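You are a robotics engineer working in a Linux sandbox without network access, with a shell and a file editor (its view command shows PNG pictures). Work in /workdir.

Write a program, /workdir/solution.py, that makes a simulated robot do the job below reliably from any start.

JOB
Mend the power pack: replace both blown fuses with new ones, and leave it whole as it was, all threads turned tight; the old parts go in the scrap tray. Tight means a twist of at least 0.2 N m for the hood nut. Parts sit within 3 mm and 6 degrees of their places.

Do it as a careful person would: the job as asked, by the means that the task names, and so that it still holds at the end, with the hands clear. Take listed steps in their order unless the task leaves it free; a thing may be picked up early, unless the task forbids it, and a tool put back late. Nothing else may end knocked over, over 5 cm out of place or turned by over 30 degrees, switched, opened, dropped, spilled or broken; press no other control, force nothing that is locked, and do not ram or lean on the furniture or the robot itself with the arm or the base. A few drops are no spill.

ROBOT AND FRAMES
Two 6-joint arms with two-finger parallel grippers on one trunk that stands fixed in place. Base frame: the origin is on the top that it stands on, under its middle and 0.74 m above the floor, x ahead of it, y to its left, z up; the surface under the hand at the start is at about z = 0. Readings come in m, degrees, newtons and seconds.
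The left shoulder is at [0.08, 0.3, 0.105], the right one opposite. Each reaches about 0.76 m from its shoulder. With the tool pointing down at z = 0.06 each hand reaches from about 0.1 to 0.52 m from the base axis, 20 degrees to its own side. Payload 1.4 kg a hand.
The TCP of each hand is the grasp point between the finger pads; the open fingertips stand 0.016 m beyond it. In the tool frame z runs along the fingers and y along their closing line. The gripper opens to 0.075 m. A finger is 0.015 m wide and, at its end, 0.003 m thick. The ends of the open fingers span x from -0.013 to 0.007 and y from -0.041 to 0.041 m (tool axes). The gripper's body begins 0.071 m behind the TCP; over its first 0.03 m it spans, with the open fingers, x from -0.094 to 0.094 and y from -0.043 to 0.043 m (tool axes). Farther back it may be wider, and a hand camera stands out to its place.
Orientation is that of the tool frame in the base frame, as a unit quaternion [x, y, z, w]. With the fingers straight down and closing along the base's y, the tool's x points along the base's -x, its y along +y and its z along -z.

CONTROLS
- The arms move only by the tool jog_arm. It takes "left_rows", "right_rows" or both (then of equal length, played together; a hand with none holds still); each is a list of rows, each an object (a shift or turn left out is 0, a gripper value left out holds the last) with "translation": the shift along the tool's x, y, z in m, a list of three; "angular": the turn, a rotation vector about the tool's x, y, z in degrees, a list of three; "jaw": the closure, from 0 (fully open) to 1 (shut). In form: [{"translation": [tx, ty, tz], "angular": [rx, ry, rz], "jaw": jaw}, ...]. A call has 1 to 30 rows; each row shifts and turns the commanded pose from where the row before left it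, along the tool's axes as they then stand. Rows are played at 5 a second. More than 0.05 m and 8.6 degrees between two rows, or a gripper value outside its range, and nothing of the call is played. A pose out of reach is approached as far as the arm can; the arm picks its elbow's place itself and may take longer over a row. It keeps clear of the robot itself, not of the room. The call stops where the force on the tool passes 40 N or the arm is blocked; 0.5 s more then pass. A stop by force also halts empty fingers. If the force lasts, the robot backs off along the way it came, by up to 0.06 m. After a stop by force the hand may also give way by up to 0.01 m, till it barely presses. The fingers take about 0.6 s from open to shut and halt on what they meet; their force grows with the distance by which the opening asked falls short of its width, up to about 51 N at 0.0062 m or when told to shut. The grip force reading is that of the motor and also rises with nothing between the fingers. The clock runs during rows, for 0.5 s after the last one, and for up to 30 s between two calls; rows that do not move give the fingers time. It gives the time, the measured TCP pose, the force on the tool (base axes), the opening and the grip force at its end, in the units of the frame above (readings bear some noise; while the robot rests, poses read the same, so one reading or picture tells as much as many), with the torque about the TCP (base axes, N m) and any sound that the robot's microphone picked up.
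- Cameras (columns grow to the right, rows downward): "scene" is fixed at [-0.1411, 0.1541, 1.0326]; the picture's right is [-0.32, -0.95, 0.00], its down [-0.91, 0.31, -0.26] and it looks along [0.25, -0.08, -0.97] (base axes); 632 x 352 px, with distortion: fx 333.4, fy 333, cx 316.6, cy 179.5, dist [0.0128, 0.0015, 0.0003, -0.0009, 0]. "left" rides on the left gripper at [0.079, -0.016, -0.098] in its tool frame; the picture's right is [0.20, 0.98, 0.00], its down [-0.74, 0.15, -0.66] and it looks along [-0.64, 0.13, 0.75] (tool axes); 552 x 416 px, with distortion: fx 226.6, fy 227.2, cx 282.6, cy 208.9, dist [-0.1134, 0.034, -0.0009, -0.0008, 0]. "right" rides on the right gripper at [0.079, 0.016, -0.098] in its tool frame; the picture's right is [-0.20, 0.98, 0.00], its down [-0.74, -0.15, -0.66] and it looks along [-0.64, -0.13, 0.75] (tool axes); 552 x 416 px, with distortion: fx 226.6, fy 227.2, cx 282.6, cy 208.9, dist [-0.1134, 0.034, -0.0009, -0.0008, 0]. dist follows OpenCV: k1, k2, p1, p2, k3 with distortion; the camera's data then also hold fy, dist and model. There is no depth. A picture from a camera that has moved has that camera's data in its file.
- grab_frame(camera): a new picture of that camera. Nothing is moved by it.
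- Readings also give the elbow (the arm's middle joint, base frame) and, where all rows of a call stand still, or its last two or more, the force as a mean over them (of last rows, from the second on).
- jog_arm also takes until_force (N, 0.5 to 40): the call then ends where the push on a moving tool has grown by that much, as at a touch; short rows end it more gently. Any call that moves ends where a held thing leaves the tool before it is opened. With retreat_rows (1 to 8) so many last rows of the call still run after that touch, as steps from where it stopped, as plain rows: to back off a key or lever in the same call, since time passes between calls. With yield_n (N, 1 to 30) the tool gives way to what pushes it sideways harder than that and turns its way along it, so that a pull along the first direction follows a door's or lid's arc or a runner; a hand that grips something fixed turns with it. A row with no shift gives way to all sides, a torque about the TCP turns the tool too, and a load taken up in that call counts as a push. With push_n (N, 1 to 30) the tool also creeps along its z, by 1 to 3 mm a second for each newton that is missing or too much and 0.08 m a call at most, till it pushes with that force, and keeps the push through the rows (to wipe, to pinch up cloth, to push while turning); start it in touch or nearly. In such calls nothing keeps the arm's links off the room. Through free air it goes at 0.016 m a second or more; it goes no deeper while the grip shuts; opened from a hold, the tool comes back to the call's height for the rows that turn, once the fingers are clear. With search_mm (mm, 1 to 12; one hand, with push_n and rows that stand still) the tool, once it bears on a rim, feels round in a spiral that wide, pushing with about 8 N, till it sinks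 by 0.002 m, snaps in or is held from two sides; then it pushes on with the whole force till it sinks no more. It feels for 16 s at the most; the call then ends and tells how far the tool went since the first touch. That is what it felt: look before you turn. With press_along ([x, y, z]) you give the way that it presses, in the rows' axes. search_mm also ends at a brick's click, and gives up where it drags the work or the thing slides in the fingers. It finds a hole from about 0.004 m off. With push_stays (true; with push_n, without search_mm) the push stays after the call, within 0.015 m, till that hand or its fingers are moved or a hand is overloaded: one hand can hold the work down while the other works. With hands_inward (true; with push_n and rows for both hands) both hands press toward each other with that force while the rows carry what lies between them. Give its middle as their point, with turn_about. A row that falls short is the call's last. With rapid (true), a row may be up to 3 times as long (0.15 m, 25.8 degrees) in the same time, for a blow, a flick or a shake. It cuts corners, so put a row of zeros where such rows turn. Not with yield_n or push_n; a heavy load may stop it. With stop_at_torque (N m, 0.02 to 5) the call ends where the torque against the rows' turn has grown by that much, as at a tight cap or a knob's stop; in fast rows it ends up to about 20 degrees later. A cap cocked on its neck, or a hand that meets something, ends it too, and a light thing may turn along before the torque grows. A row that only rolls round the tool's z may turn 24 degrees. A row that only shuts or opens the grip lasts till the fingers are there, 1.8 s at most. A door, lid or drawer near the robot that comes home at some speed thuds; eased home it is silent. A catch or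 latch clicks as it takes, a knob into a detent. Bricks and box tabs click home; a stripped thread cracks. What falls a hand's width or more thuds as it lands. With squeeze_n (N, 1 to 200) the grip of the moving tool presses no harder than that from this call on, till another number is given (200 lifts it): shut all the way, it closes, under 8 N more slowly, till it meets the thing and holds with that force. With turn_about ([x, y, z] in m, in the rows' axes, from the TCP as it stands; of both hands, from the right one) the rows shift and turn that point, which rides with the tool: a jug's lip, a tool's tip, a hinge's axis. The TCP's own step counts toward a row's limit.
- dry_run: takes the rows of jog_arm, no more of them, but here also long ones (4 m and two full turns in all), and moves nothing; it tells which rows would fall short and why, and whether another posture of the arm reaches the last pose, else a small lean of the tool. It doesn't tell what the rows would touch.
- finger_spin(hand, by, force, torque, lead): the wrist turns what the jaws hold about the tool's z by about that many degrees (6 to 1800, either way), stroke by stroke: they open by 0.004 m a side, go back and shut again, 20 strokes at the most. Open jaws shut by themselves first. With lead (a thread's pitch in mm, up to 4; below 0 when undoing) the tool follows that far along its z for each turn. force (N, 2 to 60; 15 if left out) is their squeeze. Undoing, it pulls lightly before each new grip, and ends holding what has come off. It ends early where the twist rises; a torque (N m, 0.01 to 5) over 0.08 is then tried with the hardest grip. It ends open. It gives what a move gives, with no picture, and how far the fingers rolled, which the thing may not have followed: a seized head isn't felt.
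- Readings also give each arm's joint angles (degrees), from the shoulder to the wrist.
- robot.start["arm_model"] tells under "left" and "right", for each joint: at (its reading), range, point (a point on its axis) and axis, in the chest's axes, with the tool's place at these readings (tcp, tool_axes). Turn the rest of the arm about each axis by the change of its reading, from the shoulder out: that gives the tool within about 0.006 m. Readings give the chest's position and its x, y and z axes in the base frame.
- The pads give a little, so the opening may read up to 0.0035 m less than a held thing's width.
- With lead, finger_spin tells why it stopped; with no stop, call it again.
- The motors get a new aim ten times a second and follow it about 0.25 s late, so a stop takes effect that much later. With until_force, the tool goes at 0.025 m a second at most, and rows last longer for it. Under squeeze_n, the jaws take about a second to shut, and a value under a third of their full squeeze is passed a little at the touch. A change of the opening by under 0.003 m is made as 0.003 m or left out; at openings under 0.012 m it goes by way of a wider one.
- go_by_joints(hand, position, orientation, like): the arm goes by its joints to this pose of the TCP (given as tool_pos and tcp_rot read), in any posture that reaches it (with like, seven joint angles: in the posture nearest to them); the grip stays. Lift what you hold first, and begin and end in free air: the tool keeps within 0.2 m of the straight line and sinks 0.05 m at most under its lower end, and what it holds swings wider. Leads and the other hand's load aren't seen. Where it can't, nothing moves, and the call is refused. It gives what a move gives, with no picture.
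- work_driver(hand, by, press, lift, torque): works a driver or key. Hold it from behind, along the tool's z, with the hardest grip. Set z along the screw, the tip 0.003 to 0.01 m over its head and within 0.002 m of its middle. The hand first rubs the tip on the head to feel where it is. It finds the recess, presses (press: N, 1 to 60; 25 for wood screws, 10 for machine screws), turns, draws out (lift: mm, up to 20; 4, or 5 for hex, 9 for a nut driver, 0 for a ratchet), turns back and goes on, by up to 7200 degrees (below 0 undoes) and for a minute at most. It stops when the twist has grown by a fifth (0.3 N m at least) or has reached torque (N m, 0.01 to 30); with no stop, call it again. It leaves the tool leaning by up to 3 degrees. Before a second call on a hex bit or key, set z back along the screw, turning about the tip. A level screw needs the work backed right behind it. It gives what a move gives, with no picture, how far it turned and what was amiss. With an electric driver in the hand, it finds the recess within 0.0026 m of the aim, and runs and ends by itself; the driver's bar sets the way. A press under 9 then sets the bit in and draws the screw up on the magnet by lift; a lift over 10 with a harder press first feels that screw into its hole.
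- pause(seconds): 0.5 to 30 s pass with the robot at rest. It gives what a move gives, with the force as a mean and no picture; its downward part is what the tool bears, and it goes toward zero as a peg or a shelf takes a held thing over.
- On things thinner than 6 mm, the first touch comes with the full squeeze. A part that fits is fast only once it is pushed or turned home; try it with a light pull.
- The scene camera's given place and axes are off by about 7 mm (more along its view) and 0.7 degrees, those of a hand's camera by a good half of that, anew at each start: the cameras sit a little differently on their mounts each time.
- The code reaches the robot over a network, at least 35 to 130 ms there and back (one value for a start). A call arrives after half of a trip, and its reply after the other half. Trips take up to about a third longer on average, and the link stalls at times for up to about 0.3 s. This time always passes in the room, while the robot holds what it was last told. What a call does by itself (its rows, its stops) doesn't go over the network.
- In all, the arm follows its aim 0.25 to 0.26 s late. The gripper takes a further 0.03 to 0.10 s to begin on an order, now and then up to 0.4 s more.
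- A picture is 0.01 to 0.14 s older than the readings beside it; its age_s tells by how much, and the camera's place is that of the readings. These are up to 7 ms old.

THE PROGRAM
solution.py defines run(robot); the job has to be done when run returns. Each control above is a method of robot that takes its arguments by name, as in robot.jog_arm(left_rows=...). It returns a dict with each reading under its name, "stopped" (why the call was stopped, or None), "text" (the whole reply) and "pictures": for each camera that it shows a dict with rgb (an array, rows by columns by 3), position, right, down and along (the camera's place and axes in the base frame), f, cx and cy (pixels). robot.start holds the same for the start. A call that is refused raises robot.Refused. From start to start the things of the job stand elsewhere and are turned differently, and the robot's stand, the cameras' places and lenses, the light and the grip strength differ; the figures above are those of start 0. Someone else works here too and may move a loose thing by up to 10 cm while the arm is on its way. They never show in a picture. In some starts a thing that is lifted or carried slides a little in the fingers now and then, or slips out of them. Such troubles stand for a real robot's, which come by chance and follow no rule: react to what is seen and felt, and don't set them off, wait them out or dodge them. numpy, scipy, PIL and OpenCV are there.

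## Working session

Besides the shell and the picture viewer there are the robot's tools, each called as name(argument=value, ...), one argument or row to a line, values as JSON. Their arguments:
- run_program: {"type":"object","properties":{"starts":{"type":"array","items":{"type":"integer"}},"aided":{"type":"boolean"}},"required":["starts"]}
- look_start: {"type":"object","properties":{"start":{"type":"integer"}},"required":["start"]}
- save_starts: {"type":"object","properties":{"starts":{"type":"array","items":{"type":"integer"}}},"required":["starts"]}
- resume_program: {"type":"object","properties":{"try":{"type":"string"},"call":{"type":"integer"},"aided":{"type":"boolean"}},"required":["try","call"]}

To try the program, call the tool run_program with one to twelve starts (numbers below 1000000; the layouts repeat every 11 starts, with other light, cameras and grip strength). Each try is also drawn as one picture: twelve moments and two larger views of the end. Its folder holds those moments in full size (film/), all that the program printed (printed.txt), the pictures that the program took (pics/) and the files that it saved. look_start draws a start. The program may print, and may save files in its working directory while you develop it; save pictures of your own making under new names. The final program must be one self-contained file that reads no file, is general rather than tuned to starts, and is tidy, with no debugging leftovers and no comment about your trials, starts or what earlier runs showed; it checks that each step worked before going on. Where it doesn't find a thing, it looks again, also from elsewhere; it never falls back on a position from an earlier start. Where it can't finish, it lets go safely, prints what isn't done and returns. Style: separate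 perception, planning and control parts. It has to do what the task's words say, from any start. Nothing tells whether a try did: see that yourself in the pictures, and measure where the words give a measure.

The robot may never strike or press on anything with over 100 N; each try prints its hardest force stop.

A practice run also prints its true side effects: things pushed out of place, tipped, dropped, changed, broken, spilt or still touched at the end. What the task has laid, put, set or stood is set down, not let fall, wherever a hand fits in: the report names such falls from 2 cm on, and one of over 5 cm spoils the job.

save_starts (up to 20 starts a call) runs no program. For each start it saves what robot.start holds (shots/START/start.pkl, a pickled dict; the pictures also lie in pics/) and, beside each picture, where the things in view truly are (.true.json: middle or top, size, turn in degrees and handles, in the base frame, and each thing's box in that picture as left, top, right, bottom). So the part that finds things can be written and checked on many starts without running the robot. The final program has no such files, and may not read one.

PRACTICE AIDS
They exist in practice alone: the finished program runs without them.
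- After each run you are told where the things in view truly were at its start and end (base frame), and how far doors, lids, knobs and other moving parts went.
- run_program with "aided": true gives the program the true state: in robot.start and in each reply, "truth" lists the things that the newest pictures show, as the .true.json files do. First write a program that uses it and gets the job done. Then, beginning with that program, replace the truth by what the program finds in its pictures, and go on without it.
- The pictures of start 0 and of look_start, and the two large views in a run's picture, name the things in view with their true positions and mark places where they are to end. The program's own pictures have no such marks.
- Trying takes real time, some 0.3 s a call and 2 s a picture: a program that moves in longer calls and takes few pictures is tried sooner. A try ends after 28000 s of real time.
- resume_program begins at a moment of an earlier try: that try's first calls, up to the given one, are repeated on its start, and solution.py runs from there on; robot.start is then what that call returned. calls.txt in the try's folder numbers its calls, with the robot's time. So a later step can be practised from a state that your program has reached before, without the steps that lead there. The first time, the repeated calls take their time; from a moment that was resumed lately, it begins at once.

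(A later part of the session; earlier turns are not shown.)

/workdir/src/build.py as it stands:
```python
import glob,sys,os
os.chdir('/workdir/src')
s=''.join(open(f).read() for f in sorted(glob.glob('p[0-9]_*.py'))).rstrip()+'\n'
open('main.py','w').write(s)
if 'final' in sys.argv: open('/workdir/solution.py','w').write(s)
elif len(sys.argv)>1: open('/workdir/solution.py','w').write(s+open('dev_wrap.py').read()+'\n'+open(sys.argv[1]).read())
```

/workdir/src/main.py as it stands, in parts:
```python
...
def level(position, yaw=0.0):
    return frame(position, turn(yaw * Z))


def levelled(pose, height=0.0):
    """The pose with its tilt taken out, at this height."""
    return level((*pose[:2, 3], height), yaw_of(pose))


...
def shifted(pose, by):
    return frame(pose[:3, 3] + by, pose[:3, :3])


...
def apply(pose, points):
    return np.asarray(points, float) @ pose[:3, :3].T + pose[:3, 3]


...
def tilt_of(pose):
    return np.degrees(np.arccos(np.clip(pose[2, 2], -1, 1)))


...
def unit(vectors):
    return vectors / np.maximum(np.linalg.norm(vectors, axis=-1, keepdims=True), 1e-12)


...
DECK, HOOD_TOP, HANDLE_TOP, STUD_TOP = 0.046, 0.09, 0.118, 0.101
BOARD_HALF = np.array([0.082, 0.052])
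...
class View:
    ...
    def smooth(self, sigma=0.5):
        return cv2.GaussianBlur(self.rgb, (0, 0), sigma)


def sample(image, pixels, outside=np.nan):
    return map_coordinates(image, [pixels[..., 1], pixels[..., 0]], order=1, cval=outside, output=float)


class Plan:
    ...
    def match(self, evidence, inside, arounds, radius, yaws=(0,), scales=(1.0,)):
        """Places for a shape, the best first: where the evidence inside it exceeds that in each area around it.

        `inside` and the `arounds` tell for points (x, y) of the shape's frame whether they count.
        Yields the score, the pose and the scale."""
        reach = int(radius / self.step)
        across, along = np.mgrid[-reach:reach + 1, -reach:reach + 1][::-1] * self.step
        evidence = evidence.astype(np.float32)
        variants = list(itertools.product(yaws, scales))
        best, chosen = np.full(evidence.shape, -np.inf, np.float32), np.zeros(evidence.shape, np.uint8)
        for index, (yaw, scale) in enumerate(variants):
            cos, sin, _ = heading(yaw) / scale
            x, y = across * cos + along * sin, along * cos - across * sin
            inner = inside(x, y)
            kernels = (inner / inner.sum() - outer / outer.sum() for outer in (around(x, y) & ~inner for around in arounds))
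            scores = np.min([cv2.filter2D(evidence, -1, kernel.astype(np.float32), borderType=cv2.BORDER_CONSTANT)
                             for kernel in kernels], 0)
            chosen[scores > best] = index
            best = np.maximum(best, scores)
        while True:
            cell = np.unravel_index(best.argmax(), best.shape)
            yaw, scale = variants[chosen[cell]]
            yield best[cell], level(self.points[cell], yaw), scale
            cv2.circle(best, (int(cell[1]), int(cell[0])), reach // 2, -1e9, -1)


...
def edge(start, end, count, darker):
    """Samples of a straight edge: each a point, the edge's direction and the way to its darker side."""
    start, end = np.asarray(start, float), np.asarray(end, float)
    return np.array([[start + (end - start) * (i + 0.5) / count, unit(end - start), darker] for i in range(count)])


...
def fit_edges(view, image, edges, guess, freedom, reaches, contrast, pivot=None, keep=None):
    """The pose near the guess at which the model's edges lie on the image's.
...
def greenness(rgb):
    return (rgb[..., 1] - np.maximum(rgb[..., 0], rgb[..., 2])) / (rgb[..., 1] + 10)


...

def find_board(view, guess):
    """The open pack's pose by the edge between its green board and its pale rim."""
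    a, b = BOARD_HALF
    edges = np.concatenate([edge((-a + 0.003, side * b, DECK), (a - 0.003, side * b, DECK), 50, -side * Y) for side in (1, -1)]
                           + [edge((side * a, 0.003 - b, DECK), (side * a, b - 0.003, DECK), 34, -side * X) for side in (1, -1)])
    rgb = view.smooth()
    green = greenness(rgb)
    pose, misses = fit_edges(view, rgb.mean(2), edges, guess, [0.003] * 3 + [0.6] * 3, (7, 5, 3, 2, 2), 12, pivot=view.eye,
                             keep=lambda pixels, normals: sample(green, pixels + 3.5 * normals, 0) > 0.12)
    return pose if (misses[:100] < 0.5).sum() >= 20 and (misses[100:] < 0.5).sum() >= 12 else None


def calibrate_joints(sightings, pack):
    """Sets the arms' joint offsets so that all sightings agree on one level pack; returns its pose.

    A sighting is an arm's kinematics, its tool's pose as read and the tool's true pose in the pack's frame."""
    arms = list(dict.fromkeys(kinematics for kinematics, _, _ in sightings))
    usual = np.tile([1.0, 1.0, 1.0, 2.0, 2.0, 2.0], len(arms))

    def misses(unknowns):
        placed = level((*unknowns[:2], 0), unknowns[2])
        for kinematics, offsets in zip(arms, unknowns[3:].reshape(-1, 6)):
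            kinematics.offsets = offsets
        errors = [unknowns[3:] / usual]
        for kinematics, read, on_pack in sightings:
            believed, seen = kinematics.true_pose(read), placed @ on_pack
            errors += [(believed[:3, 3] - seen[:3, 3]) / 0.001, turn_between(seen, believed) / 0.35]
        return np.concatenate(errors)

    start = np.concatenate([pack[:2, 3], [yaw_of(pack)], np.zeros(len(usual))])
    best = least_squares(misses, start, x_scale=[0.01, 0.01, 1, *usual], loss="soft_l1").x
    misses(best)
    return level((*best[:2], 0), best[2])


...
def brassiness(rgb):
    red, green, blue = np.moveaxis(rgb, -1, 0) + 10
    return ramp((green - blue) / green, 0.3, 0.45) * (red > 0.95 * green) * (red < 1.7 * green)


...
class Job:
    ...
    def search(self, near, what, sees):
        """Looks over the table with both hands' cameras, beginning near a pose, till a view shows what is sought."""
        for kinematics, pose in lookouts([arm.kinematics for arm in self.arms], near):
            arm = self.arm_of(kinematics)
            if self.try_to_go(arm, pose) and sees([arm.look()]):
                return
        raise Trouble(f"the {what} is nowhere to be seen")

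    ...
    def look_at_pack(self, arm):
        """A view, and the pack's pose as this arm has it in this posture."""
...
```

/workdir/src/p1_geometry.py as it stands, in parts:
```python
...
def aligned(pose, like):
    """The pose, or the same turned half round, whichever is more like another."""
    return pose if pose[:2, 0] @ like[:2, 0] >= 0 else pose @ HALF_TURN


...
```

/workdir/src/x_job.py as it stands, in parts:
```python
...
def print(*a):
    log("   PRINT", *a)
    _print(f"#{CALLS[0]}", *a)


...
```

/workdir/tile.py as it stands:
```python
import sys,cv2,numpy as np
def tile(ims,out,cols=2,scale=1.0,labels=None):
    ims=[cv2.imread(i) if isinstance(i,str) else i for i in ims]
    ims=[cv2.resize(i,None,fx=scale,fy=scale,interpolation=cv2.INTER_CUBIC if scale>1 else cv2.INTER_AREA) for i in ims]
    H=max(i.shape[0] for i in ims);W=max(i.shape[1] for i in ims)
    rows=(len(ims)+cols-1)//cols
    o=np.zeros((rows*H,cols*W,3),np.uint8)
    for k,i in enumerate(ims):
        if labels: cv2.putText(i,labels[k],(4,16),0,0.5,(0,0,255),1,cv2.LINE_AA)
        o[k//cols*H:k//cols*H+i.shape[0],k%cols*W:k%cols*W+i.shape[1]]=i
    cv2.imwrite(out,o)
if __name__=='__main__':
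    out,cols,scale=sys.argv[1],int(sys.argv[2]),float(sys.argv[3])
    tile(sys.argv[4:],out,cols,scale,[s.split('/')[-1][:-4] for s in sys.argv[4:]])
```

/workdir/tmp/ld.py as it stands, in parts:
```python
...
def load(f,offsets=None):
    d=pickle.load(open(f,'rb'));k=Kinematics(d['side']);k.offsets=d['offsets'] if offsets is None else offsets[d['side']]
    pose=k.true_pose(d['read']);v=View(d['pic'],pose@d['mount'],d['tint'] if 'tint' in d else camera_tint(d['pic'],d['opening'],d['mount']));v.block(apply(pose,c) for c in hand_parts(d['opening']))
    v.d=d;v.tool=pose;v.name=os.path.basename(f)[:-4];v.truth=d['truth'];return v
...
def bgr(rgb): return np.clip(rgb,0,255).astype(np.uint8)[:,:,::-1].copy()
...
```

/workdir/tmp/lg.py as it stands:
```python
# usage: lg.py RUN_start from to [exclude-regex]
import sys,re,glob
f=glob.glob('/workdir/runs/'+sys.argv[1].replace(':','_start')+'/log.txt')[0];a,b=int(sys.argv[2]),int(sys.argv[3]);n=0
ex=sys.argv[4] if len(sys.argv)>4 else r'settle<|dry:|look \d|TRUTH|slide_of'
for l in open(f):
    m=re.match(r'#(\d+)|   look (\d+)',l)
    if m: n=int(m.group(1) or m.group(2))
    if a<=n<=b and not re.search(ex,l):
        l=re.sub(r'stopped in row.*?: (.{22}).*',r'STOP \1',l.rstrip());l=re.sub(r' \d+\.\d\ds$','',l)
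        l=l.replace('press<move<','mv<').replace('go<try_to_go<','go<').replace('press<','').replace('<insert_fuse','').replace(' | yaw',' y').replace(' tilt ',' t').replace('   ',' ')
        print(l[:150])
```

View /workdir/tmp/a.png

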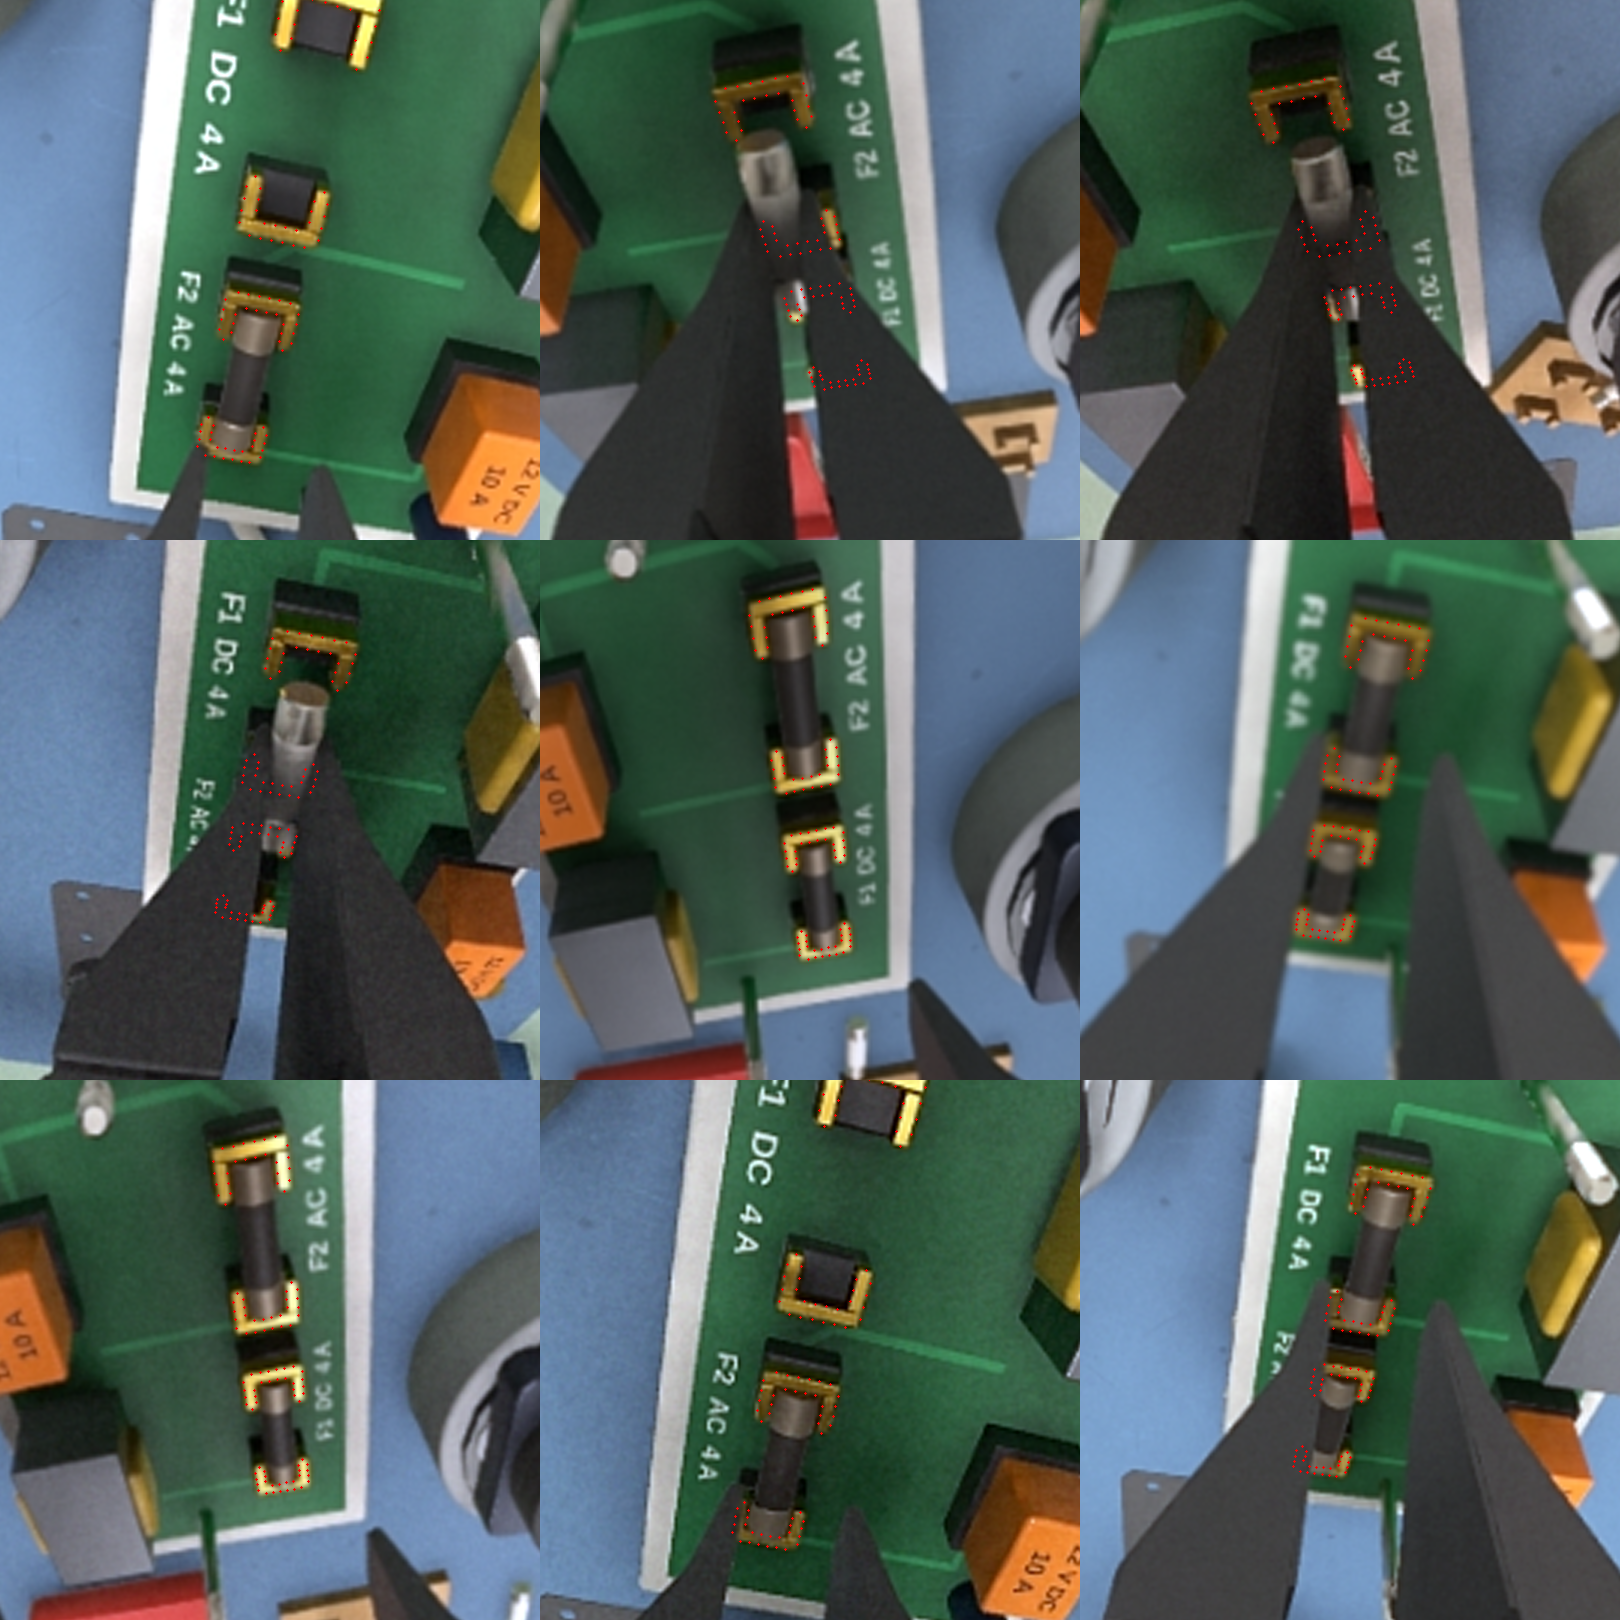

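```bash
cd /workdir/src; python3 - <<'E'
s=open('p2_perception.py').read()
a=s.index('def find_board(view, guess):');b=s.index('def calibrate_joints')
s=s[:a]+'''def rim_edges():
    """Where the open pack's green board meets its pale rim."""
    a, b = BOARD_HALF
    return np.concatenate([edge((0.003 - a, side * b, DECK), (a - 0.003, side * b, DECK), 50, -side * Y) for side in (1, -1)]
                          + [edge((side * a, 0.003 - b, DECK), (side * a, b - 0.003, DECK), 34, -side * X) for side in (1, -1)])


def clip_edges():
    """The tops of the four brass clips, each a U that opens toward the middle of its holder."""
    lines = [((22.7, 0.8), (22.7, 7.5), 4, X), ((19.5, 0), (19.5, 4.5), 3, -X), ((12, 8.3), (21.7, 8.3), 5, Y),
             ((12, 5.5), (18.5, 5.5), 4, -Y), ((11, 6.2), (11, 7.6), 1, -X)]
    mirrors = [np.array([x, y, 1]) for x in (1, -1) for y in (1, -1)]
    return np.concatenate([edge(*(holder + mirror * (*point, 1.5) / 1e3 for point in (start, end)), count, mirror * darker)
                           for holder in HOLDERS for mirror in mirrors for start, end, count, darker in lines])


def find_board(view, guess):
    """The open pack's pose by the rim of its board and by its clips."""
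    rgb, rim = view.smooth(), rim_edges()
    green, brass = greenness(rgb), brassiness(rgb)
    edges = np.concatenate([rim, clip_edges()])
    on_rim, along_pack = np.arange(len(edges)) < len(rim), np.abs(edges[:, 1, 0]) > 0.5

    def has_its_colour(pixels, normals):
        return np.where(on_rim, sample(green, pixels + 3.5 * normals, 0) > 0.12, sample(brass, pixels - 1.5 * normals, 0) > 0.3)

    pose, misses = fit_edges(view, 2 * rgb[..., 0] - rgb[..., 2], edges, guess, [0.003] * 3 + [0.6] * 3, (11, 7, 5, 3, 2, 2), 12,
                             pivot=view.eye, keep=has_its_colour)
    return pose if (misses[along_pack] < 0.6).sum() >= 25 and (misses[~along_pack] < 0.6).sum() >= 12 else None


'''+s[b:]
s=s.replace("np.zeros(evidence.shape, np.uint8)","np.zeros(evidence.shape, int)")
open('p2_perception.py','w').write(s)
E
python3 build.py; cd ../tmp; cat > t42.py <<'E'
from ld import *
import main,re
from multiprocessing import Pool
_fe=main.fit_edges
def fe(*a,**k):
    out=_fe(*a,**k);main.LAST=(out,a[2]);return out
main.fit_edges=fe
def work(s):
    run=f'/workdir/runs/040_start{s}';res=[]
    b=[(f,p) for f,p in pickle.load(open('boardviews.p','rb')) if f.startswith(run+'/')]
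    fs=sorted(glob.glob(run+'/*look_at_pack.pkl'));rng=np.random.default_rng(s)
    log=open(run+'/log.txt').read()
    for f in fs:
        n=os.path.basename(f)[:-4]
        m=re.search('look '+n+r'\n(.*)',log)
        if 'find_board' not in m.group(1): continue
        g=levelled(min(b,key=lambda e:abs(int(os.path.basename(e[0])[:3])-int(n[:3]))+100*(os.path.basename(e[0])[4]!=n[4]))[1])
        v=load(f);p=find_board(v,g);(pp,mis),e=main.LAST;rim=np.arange(len(e))<168;al=np.abs(e[:,1,0])>.5
        cnt=[(mis[k]<0.6).sum() for k in (rim&al,rim&~al,~rim&al,~rim&~al)]
        dev=[]
        for i in range(6):
            q=find_board(v,shifted(pp,unit(rng.normal(size=3))*0.005)@level((0,0,0),rng.normal()))
            dev.append(99 if q is None else np.linalg.norm(apply(q,HOLDERS[0])-apply(pp,HOLDERS[0]))*1e3)
        old=dict(b).get(f)
        res.append((s,n[:5],v.d['held'],p is not None,cnt,np.round(sorted(dev)[-2:],1),None if old is None else ((apply(pp,(0,-.028,.063))-apply(old,(0,-.028,.063)))*1e3).round(1),(apply(pp,(0,-.028,.063))*1e3).round(1),round(tilt_of(pp),1)))
    return res
if __name__=='__main__':
    R=[r for x in Pool(8).map(work,[0,1,2,3,4,5,7,8,9,10]) for r in x]
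    print(len(R),'fail',sum(not r[3] for r in R))
    for r in R:
        if not r[3] or r[5][1]>0.7 or r[0] in (0,7): print(*r)
E
nproc; time python3 t42.py
```

```text
2multiprocessing.pool.RemoteTraceback: 
"""
Traceback (most recent call last):
  File "/workdir/tmp/t42.py", line 17, in work
    g=levelled(min(b,key=lambda e:abs(int(os.path.basename(e[0])[:3])-int(n[:3]))+100*(os.path.basename(e[0])[4]!=n[4]))[1])
               ~~~^^^^^^^^^^^^^^^^^^^^^^^^^^^^^^^^^^^^^^^^^^^^^^^^^^^^^^^^^^^^^^^^^^^^^^^^^^^^^^^^^^^^^^^^^^^^^^^^^^^^^^
ValueError: min() iterable argument is empty
"""

The above exception was the direct cause of the following exception:

Traceback (most recent call last):
  File "/workdir/tmp/t42.py", line 28, in <module>
    R=[r for x in Pool(8).map(work,[0,1,2,3,4,5,7,8,9,10]) for r in x]
                  ~~~~~~~~~~~^^^^^^^^^^^^^^^^^^^^^^^^^^^^^
ValueError: min() iterable argument is empty

real	0m19.634s
user	0m37.129s
sys	0m1.355s
```

```bash
cd /workdir/tmp; python3 - <<'E'
s=open('t42.py').read()
s=s.replace("""        g=levelled(min(b,key=lambda e:abs(int(os.path.basename(e[0])[:3])-int(n[:3]))+100*(os.path.basename(e[0])[4]!=n[4]))[1])
""","""        prev=re.findall(r'(?:find_board|find_hood|calibrate_joints) -> \\(([-\\d.]+) ([-\\d.]+) ([-\\d.]+) \\| yaw ([-\\d.]+)',log[:m.start()])
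        x,y,z,yaw=[q for q in (list(map(float,t)) for t in prev) if abs(q[0]-135)<30 and abs(q[1]+60)<30][-1]
        g=aligned(level((x/1e3,y/1e3,0),yaw),TP)
""").replace('Pool(8)','Pool(2)')
open('t42.py','w').write(s)
E
time python3 t42.py
```

```text
157 fail 0
0 200_r None True [np.int64(53), np.int64(32), np.int64(56), np.int64(41)] [0. 0.] [-0.1 -0.1 -0.3] [104.9 -56.9  63.4] 0.3
0 205_l None True [np.int64(39), np.int64(43), np.int64(38), np.int64(39)] [0. 0.] [-0.1 -0.1 -0.6] [103.5 -59.8  63.7] 0.6
0 210_l None True [np.int64(33), np.int64(42), np.int64(45), np.int64(39)] [0. 0.] [ 0.  -0.1 -0.4] [104.3 -58.9  63.8] 0.3
0 224_l None True [np.int64(55), np.int64(11), np.int64(57), np.int64(46)] [0. 0.] None [102.9 -58.8  64.6] 0.3
0 226_l None True [np.int64(53), np.int64(16), np.int64(65), np.int64(47)] [0. 0.] [-0.1  0.3 -0.1] [104.5 -59.7  64.9] 0.2
0 230_l None True [np.int64(51), np.int64(8), np.int64(53), np.int64(43)] [0. 0.] None [102.6 -59.4  65.2] 0.3
0 232_l None True [np.int64(53), np.int64(14), np.int64(58), np.int64(47)] [0. 0.] [-0.1  0.2 -0.2] [103.2 -58.8  64.8] 0.4
0 305_r new fuse True [np.int64(54), np.int64(34), np.int64(22), np.int64(17)] [0.1 0.2] [-0.  0. -0.] [104.3 -57.   63.7] 0.5
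0 307_r new fuse True [np.int64(48), np.int64(34), np.int64(12), np.int64(15)] [0.8 0.9] [-0.1  0.1 -0.3] [104.6 -57.1  63.6] 0.5
0 320_r new fuse True [np.int64(47), np.int64(34), np.int64(13), np.int64(16)] [0.8 0.8] [-0.1  0.1 -0. ] [104.5 -57.1  63.7] 0.7
0 322_r new fuse True [np.int64(48), np.int64(34), np.int64(13), np.int64(15)] [0.7 0.7] [-0.   0.   0.1] [103.5 -56.8  64.1] 0.7
0 333_r new fuse True [np.int64(49), np.int64(34), np.int64(13), np.int64(12)] [0.6 0.6] [-0.  -0.   0.3] [103.9 -57.2  64.1] 0.7
0 335_r new fuse True [np.int64(49), np.int64(34), np.int64(13), np.int64(11)] [0.4 0.4] [ 0.  -0.   0.3] [104.1 -57.2  64. ] 0.6
0 375_r new fuse True [np.int64(55), np.int64(34), np.int64(27), np.int64(17)] [0.4 0.4] [-0.1 -0.   0.2] [104.7 -57.3  64. ] 0.9
0 379_r new fuse True [np.int64(50), np.int64(34), np.int64(16), np.int64(16)] [0.4 0.5] [-0.1  0.1 -0.1] [103.9 -57.   63.8] 0.5
0 390_r new fuse True [np.int64(49), np.int64(34), np.int64(14), np.int64(16)] [0.3 0.3] [-0.  -0.   0.3] [103.4 -56.9  64.1] 1.0
0 393_r new fuse True [np.int64(49), np.int64(34), np.int64(13), np.int64(16)] [0.6 0.7] [-0.  -0.   0.4] [103.5 -57.   64.5] 1.0
0 405_r new fuse True [np.int64(49), np.int64(34), np.int64(14), np.int64(16)] [0.3 0.4] [-0.  -0.   0.4] [104.3 -57.2  64.4] 1.0
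0 408_r new fuse True [np.int64(51), np.int64(34), np.int64(21), np.int64(16)] [0.3 0.3] [-0.1  0.   0. ] [103.2 -56.9  63.9] 0.7
5 334_l new fuse True [np.int64(53), np.int64(35), np.int64(23), np.int64(17)] [0.  6.8] [-0.2 -0.2 -0.6] [115.3 -59.   63.4] 0.3
5 367_l new fuse True [np.int64(46), np.int64(34), np.int64(20), np.int64(16)] [4.3 4.3] [-0.1 -0.1 -0.2] [116.5 -58.6  63.4] 0.3
7 198_r None True [np.int64(53), np.int64(28), np.int64(50), np.int64(41)] [0. 0.] [-0.  -0.1 -0.2] [ 97.8 -56.8  62.9] 0.3
7 203_l None True [np.int64(34), np.int64(45), np.int64(59), np.int64(45)] [0. 0.] [-0.2 -0.  -0.6] [ 98.3 -58.9  64. ] 0.5
7 210_l None True [np.int64(32), np.int64(45), np.int64(53), np.int64(41)] [0. 0.] [-0.1 -0.1 -0.5] [ 97.3 -58.9  63.9] 0.6
7 225_l None True [np.int64(52), np.int64(15), np.int64(65), np.int64(50)] [0. 0.] [-0.1  0.5 -0.1] [ 98.2 -59.   64.4] 0.4
7 228_l None True [np.int64(47), np.int64(11), np.int64(60), np.int64(46)] [0. 0.] None [ 98.7 -57.8  64. ] 0.2
7 230_l None True [np.int64(50), np.int64(14), np.int64(63), np.int64(50)] [0. 0.] [-0.1  0.4 -0.1] [ 98.3 -58.   64.4] 0.2
7 259_r new fuse True [np.int64(53), np.int64(35), np.int64(27), np.int64(18)] [0.1 0.1] [-0.1  0.1 -0.3] [ 96.6 -57.2  63.4] 0.7
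7 264_r new fuse True [np.int64(45), np.int64(35), np.int64(14), np.int64(16)] [0.1 0.1] [ 0.   0.  -0.1] [ 97.3 -57.5  63.4] 0.5
7 274_r None True [np.int64(34), np.int64(44), np.int64(49), np.int64(42)] [0. 0.] [-0.1  0.  -0.2] [ 96.8 -58.3  63.1] 0.4
7 295_r new fuse True [np.int64(49), np.int64(12), np.int64(63), np.int64(35)] [0. 0.] [-0.1 -0.2 -0.1] [ 97.  -57.6  63. ] 0.4
7 298_r new fuse True [np.int64(50), np.int64(10), np.int64(50), np.int64(35)] [0. 0.] None [ 96.7 -58.1  63.1] 0.4
7 300_r new fuse True [np.int64(50), np.int64(11), np.int64(55), np.int64(34)] [0. 0.] None [ 96.2 -57.6  63.5] 0.5
7 302_r new fuse True [np.int64(49), np.int64(10), np.int64(60), np.int64(50)] [0. 0.] None [ 97.1 -58.   62.9] 0.3
7 304_r new fuse True [np.int64(41), np.int64(14), np.int64(66), np.int64(47)] [0. 0.] [-0.  -0.  -0.7] [ 96.1 -57.2  62.9] 0.7
7 316_r None True [np.int64(52), np.int64(9), np.int64(60), np.int64(35)] [0. 0.] None [ 95.8 -58.6  63.1] 0.5
7 318_r None True [np.int64(54), np.int64(12), np.int64(56), np.int64(33)] [0. 0.] [-0.1 -0.2 -0.1] [ 95.9 -58.3  62.9] 0.5
7 321_r None True [np.int64(54), np.int64(26), np.int64(64), np.int64(48)] [0. 0.] [-0.  -0.1 -0.2] [ 98.2 -57.2  62.7] 0.3
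9 261_l new fuse True [np.int64(48), np.int64(34), np.int64(18), np.int64(17)] [0.1 5.4] [-0.2 -0.2 -0.9] [107.4 -60.3  63. ] 0.5
9 273_l new fuse True [np.int64(47), np.int64(34), np.int64(16), np.int64(16)] [6.1 6.1] [-0.1 -0.1 -0.3] [107.8 -60.2  64. ] 0.7
9 276_l new fuse True [np.int64(48), np.int64(34), np.int64(15), np.int64(15)] [5.8 5.8] [-0.1 -0.1 -0.4] [107.6 -60.3  63.8] 0.5
10 259_l new fuse True [np.int64(44), np.int64(34), np.int64(20), np.int64(15)] [4.6 4.6] [-0.1 -0.1 -0.2] [111.6 -59.9  63.7] 0.6
10 270_l new fuse True [np.int64(43), np.int64(34), np.int64(20), np.int64(17)] [4.5 4.5] [-0. -0.  0.] [112.1 -59.8  63.6] 0.3
real	0m19.341s
user	0m36.479s
sys	0m1.065s
```

```bash
cd /workdir/tmp; for s in 5 7 10; do tail -n 22 ../runs/040_start$s/log.txt | grep -v "settle<" | cut -c1-170 | tail -n 7; ls ../runs/040_start$s/*.pkl | tail -1; done; python3 - <<'E'
from ld import *
fs=[sorted(glob.glob(f'/workdir/runs/040_start{s}/*.pkl'))[-1] for s in (5,7,10)]
tile([bgr(load(f).rgb) for f in fs],'a.png',3,1.1)
E
```

```text
   PRINT step 12 88, 1.13, 0.02)))
                    ~~~~^^^^^^^^^^^^^^^^^^^^^^^^^^^^^^^^^^^^^^^^^^^^^^^^^^^^^^^^^^^^^^^^^^^^^^^^^^^^^^^^^^^^^^^^^^^^^^^^^^
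  File "solution.py", line 354, in match
    chosen[scores > best] = index
    ~~~~~~^^^^^^^^^^^^^^^
OverflowError: Python integer 256 out of bounds for uint8

../runs/040_start5/582_r_look_at_pack.pkl
   PRINT step 12 88, 1.13, 0.02)))
                    ~~~~^^^^^^^^^^^^^^^^^^^^^^^^^^^^^^^^^^^^^^^^^^^^^^^^^^^^^^^^^^^^^^^^^^^^^^^^^^^^^^^^^^^^^^^^^^^^^^^^^^
  File "solution.py", line 354, in match
    chosen[scores > best] = index
    ~~~~~~^^^^^^^^^^^^^^^
OverflowError: Python integer 256 out of bounds for uint8

../runs/040_start7/444_r_look_at_pack.pkl
   PRINT step 12 88, 1.13, 0.02)))
                    ~~~~^^^^^^^^^^^^^^^^^^^^^^^^^^^^^^^^^^^^^^^^^^^^^^^^^^^^^^^^^^^^^^^^^^^^^^^^^^^^^^^^^^^^^^^^^^^^^^^^^^
  File "solution.py", line 354, in match
    chosen[scores > best] = index
    ~~~~~~^^^^^^^^^^^^^^^
OverflowError: Python integer 256 out of bounds for uint8

../runs/040_start10/502_r_look_at_pack.pkl
```

View /workdir/tmp/a.png

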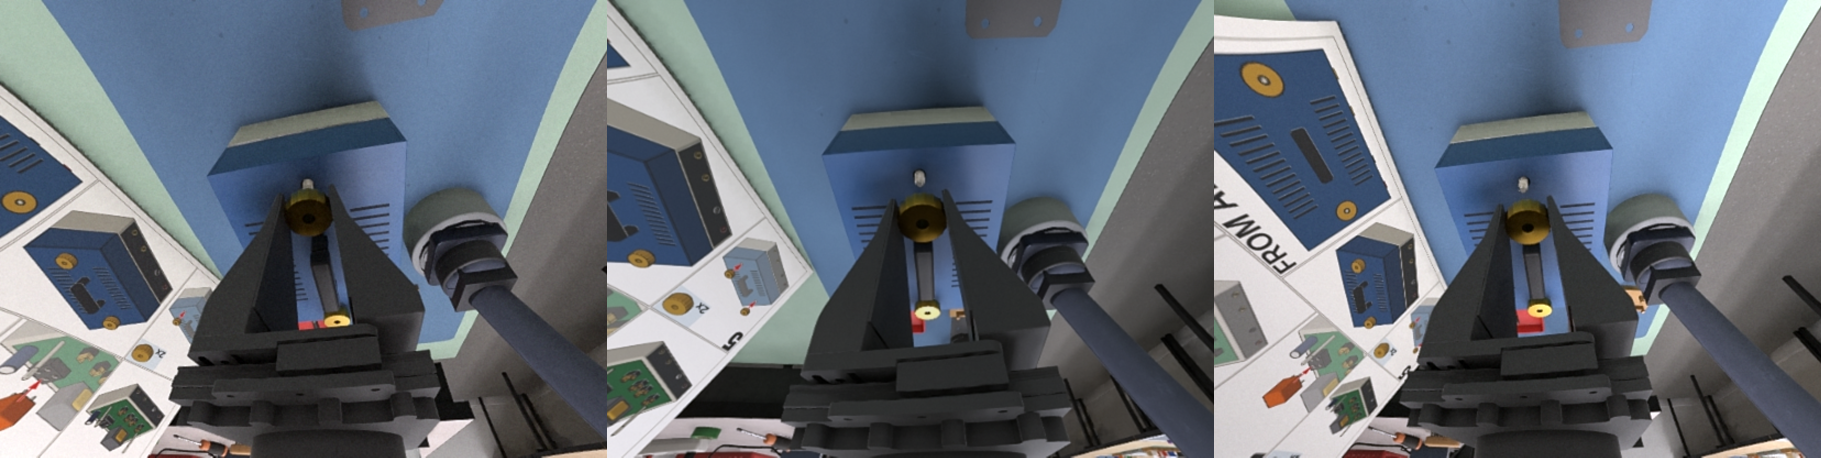

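```bash
cd /workdir/tmp; python3 lg.py 040:7 345 450 'settle<|dry:|look \d|TRUTH|swing<regrip|release<regrip' | cut -c1-130
```

```text
#345 r release<fit_hood<attempt 1 (125.4 -61.1 114.5 y90 t12.3) lag 0.5 0.7 -1.2 / -0.2 Fz 0.2 Tz -0.03 w38.5 g0
#346 r mv<back_off 5 (123.8 -69.3 153.4 y90 t12.7) lag 2.0 -0.3 0.2 / -0.0 Fz -2.0 Tz 0.01 w38.5 g0
 find_hood -> (126.3 -56.9 0.6 y -90.2 t0.3)
===== 11 screw the first nut tight call 347
#349 r go<withdraw<try_to_go 16 (253.3 -352.1 160.5 y-15 t0.8) lag -0.1 0.4 -0.6 / -0.4 Fz -1.7 Tz -0.02 w38.5 g0
#351 l go<approach 4 (274.8 320.3 66.2 y0 t0.4) lag -1.5 -1.1 -0.7 / -0.2 Fz 1.0 Tz 0.04 w41.7 g0
 approach -> ('left', Grasp(width=0.026, gap=0.008, yaw=180, lean=0, roll=0.0))
 sees nut True table (275.2 318.3 7.0 y -180.0 t0.0)
#353 l mv<close_in 4 (275.4 318.4 41.1 y0 t0.1) lag -2.2 -0.2 -0.6 / -0.1 Fz 1.2 Tz -0.03 w41.7 g0
 sees nut True table (275.1 318.2 7.0 y -180.0 t0.0)
#358 l mv<close_in 3 (272.9 318.2 26.4 y-0 t0.3) lag 0.3 0.1 -0.9 / 0.3 Fz 1.0 Tz 0.02 w41.7 g0
 sees nut True table (274.4 318.0 7.0 y -180.0 t0.0)
#360 l touch<pick_up 5 (272.9 318.9 14.7 y-0 t0.2) lag -0.4 -0.9 -6.1 / 0.2 Fz 0.3 Tz 0.02 w41.7 g0 STOP the force on the tool 
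 touch -> -0.9
#361 l grip<take_hold<pick_up 1 (272.8 318.4 14.2 y-0 t0.2) lag 0.1 0.6 0.5 / -0.1 Fz 0.5 Tz 0.0 w24.8 g26
 best_fit nut moved [-0.9 -0.  -0. ] 0.46
 slide_of_held -> 0.9
#363 l mv<back_off 4 (272.2 317.5 51.4 y-0 t0.4) lag 0.5 0.7 2.9 / 0.0 Fz -1.2 Tz -0.02 w24.8 g26
#365 l go<hover 14 (125.5 15.7 140.1 y-47 t0.5) lag -0.8 1.2 1.0 / 0.1 Fz -2.4 Tz -0.02 w24.8 g26
 find_hood -> (125.9 -58.8 -0.5 y -90.2 t0.0)
 best_fit nut moved [ 0.1 -0.  -0. ] 0.51
 slide_of_held -> 0.1
 fit_shape stud moved [-0.9 -0.2 -0. ] 0.97
#367 l mv<set_on_stud 3 (125.3 15.9 123.9 y-47 t0.2) lag -0.6 1.0 -0.8 / 0.1 Fz 0.1 Tz 0.0 w24.8 g26
 find_hood -> (125.5 -58.7 -0.2 y -90.2 t0.1)
#371 l start_thread<set_on_stud 5 (124.4 16.0 112.2 y-47 t0.2) lag -0.3 -0.2 -6.2 / -0.1 Fz 5.5 Tz -0.02 w24.8 g27
#372 l swing<stroke<do_up 9 (131.0 11.4 113.0 y168 t0.8) lag -3.0 2.1 -5.1 / -0.3 Fz 5.3 Tz 0.05 w24.6 g26
#376 l grip<regrip<do_up 1 (125.6 13.0 114.7 y38 t0.2) lag -0.2 1.9 0.6 / -0.3 Fz 0.2 Tz -0.03 w24.8 g28
#377 l swing<stroke<do_up 13 (127.0 11.9 114.6 y169 t0.7) lag -1.3 2.1 -3.1 / -0.7 Fz 2.4 Tz 0.06 w24.8 g28
#381 l grip<regrip<do_up 1 (126.2 13.1 114.6 y38 t0.4) lag -0.7 1.0 1.3 / -0.3 Fz -0.2 Tz -0.03 w25.0 g28
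#382 l swing<stroke<do_up 13 (126.9 12.2 114.3 y168 t0.9) lag -1.2 1.9 -3.6 / -0.1 Fz 5.0 Tz 0.08 w24.9 g28
#386 l grip<regrip<do_up 1 (126.3 13.3 113.5 y38 t0.2) lag -0.2 0.4 0.8 / 0.0 Fz -0.2 Tz 0.03 w24.6 g28
#387 l swing<stroke<do_up 13 (126.8 12.0 113.7 y168 t0.4) lag -1.1 2.1 -1.1 / -0.2 Fz 0.3 Tz 0.06 w24.6 g28
#390 l grip<regrip<do_up 1 (125.4 12.8 112.7 y38 t0.3) lag 0.3 1.3 0.8 / 0.1 Fz -0.1 Tz -0.04 w24.9 g28
#391 l swing<stroke<do_up 13 (126.8 12.3 112.9 y168 t0.9) lag -1.1 1.8 -0.9 / -0.0 Fz -0.3 Tz -0.01 w24.9 g28
#395 l grip<regrip<do_up 1 (126.7 13.5 112.8 y38 t0.1) lag 0.1 -0.1 0.8 / -0.2 Fz -0.1 Tz -0.03 w24.9 g28
#396 l swing<stroke<do_up 13 (126.5 12.7 112.9 y169 t0.2) lag -0.8 1.4 -1.5 / -0.8 Fz 3.8 Tz 0.08 w24.9 g28
#399 l grip<regrip<do_up 1 (126.2 13.4 112.9 y38 t0.2) lag -0.4 0.7 -0.7 / -0.1 Fz 0.1 Tz -0.03 w24.6 g28
#400 l swing<stroke<do_up 13 (126.4 12.3 113.3 y168 t0.7) lag -0.6 1.7 -2.6 / -0.1 Fz 2.2 Tz 0.08 w24.6 g28
#404 l grip<regrip<do_up 1 (126.5 13.1 112.1 y38 t0.3) lag 0.1 0.8 -0.8 / 0.2 Fz 0.5 Tz 0.02 w24.9 g27
#405 l swing<stroke<do_up 13 (125.9 12.0 112.2 y168 t0.6) lag -0.1 2.1 -2.1 / -0.2 Fz -0.6 Tz 0.07 w24.9 g27
#408 l grip<regrip<do_up 1 (126.2 13.2 110.3 y38 t0.4) lag -0.4 0.9 0.7 / -0.0 Fz -0.9 Tz -0.03 w24.9 g28
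#409 l swing<stroke<do_up 13 (126.2 12.4 110.8 y168 t0.3) lag -0.4 1.7 -1.3 / -0.2 Fz 0.0 Tz 0.0 w24.8 g28
#413 l grip<regrip<do_up 1 (126.1 13.1 110.2 y38 t0.4) lag 0.0 1.1 0.2 / -0.1 Fz 0.6 Tz 0.01 w24.6 g27
#414 l swing<stroke<do_up 13 (127.2 12.7 110.6 y-158 t0.7) lag -1.8 1.4 -0.7 / -33.8 Fz -0.3 Tz -0.11 w24.6 g27 STOP the torque gr
#418 l grip<regrip<tighten 1 (126.0 13.1 109.8 y22 t0.2) lag 0.7 1.1 0.1 / -0.4 Fz -0.5 Tz 0.02 w24.3 g57
#419 l tighten<do_up 1 (124.9 13.0 109.5 y20 t0.2) lag 0.9 1.1 -0.7 / -2.1 Fz 0.3 Tz 0.2 w24.3 g57
#420 l tighten<do_up 1 (125.0 13.0 109.5 y17 t0.3) lag 0.8 1.0 -0.7 / -2.9 Fz -0.9 Tz 0.26 w24.3 g57
#421 l release<do_up<fit_nut 1 (125.0 14.5 109.4 y15 t0.2) lag 0.8 -0.4 -0.4 / -0.5 Fz 0.2 Tz 0.02 w40.4 g0
 do_up -> True
#422 l mv<back_off 3 (124.4 14.6 133.1 y15 t0.4) lag 0.6 -0.2 1.4 / 0.1 Fz -0.6 Tz -0.01 w40.4 g0
===== 12 screw the second nut tight call 422
#424 l go<withdraw<try_to_go 15 (254.2 351.0 160.9 y15 t0.2) lag -0.9 0.8 -0.9 / 0.2 Fz -0.4 Tz 0.02 w40.4 g0
#426 r go<approach 6 (237.4 -223.4 67.4 y30 t0.3) lag -0.9 0.2 -1.9 / -0.0 Fz 0.2 Tz -0.01 w41.5 g0
 approach -> ('right', Grasp(width=0.026, gap=0.008, yaw=180, lean=0, roll=0.0))
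 sees nut True table (238.2 -221.8 7.0 y -150.0 t0.0)
#428 r mv<close_in 4 (237.0 -222.2 42.1 y30 t0.9) lag -0.5 -0.5 -1.6 / -0.3 Fz -0.3 Tz -0.05 w41.5 g0
 sees nut True table (237.8 -222.0 7.0 y -150.0 t0.0)
#435 r mv<close_in 2 (237.6 -223.3 27.1 y30 t0.3) lag -1.5 0.3 -1.5 / 0.2 Fz 0.9 Tz -0.04 w41.5 g0
 sees nut True table (237.3 -221.1 7.0 y -150.0 t0.0)
#438 r touch<pick_up 4 (235.2 -222.7 14.9 y30 t0.1) lag 0.5 0.6 -6.3 / 0.1 Fz 0.5 Tz 0.01 w41.5 g0 STOP the force on the tool 
 touch -> -0.7
#439 r grip<take_hold<pick_up 1 (235.4 -222.7 14.5 y30 t0.4) lag -0.2 0.0 0.4 / -0.1 Fz 0.1 Tz 0.03 w24.4 g28
 best_fit nut moved [ 0.7  0.  -0. ] 0.54
 slide_of_held -> 0.7
#441 r mv<back_off 4 (235.4 -223.0 52.3 y30 t0.5) lag -0.0 0.6 2.3 / -0.0 Fz -2.3 Tz -0.05 w24.4 g29
#443 r go<hover 13 (125.8 -131.7 140.5 y99 t0.1) lag -0.3 -0.7 0.7 / 0.2 Fz 1.4 Tz -0.08 w24.4 g29
 find_hood -> None
 PRINT step 12 88, 1.13, 0.02)))
        ~~~~^^^^^^^^^^^^^^^^^^^^^^^^^^^^^^^^^^^^^^^^^^^^^^^^^^^^^^^^^^^^^^^^^^^^^^^^^^^^^^^^^^^^^^^^^^^^^^^^^^
  File "solution.py", line 354, in match
  chosen[scores > best] = index
  ~~~~~~^^^^^^^^^^^^^^^
OverflowError: Python integer 256 out of bounds for uint8
```

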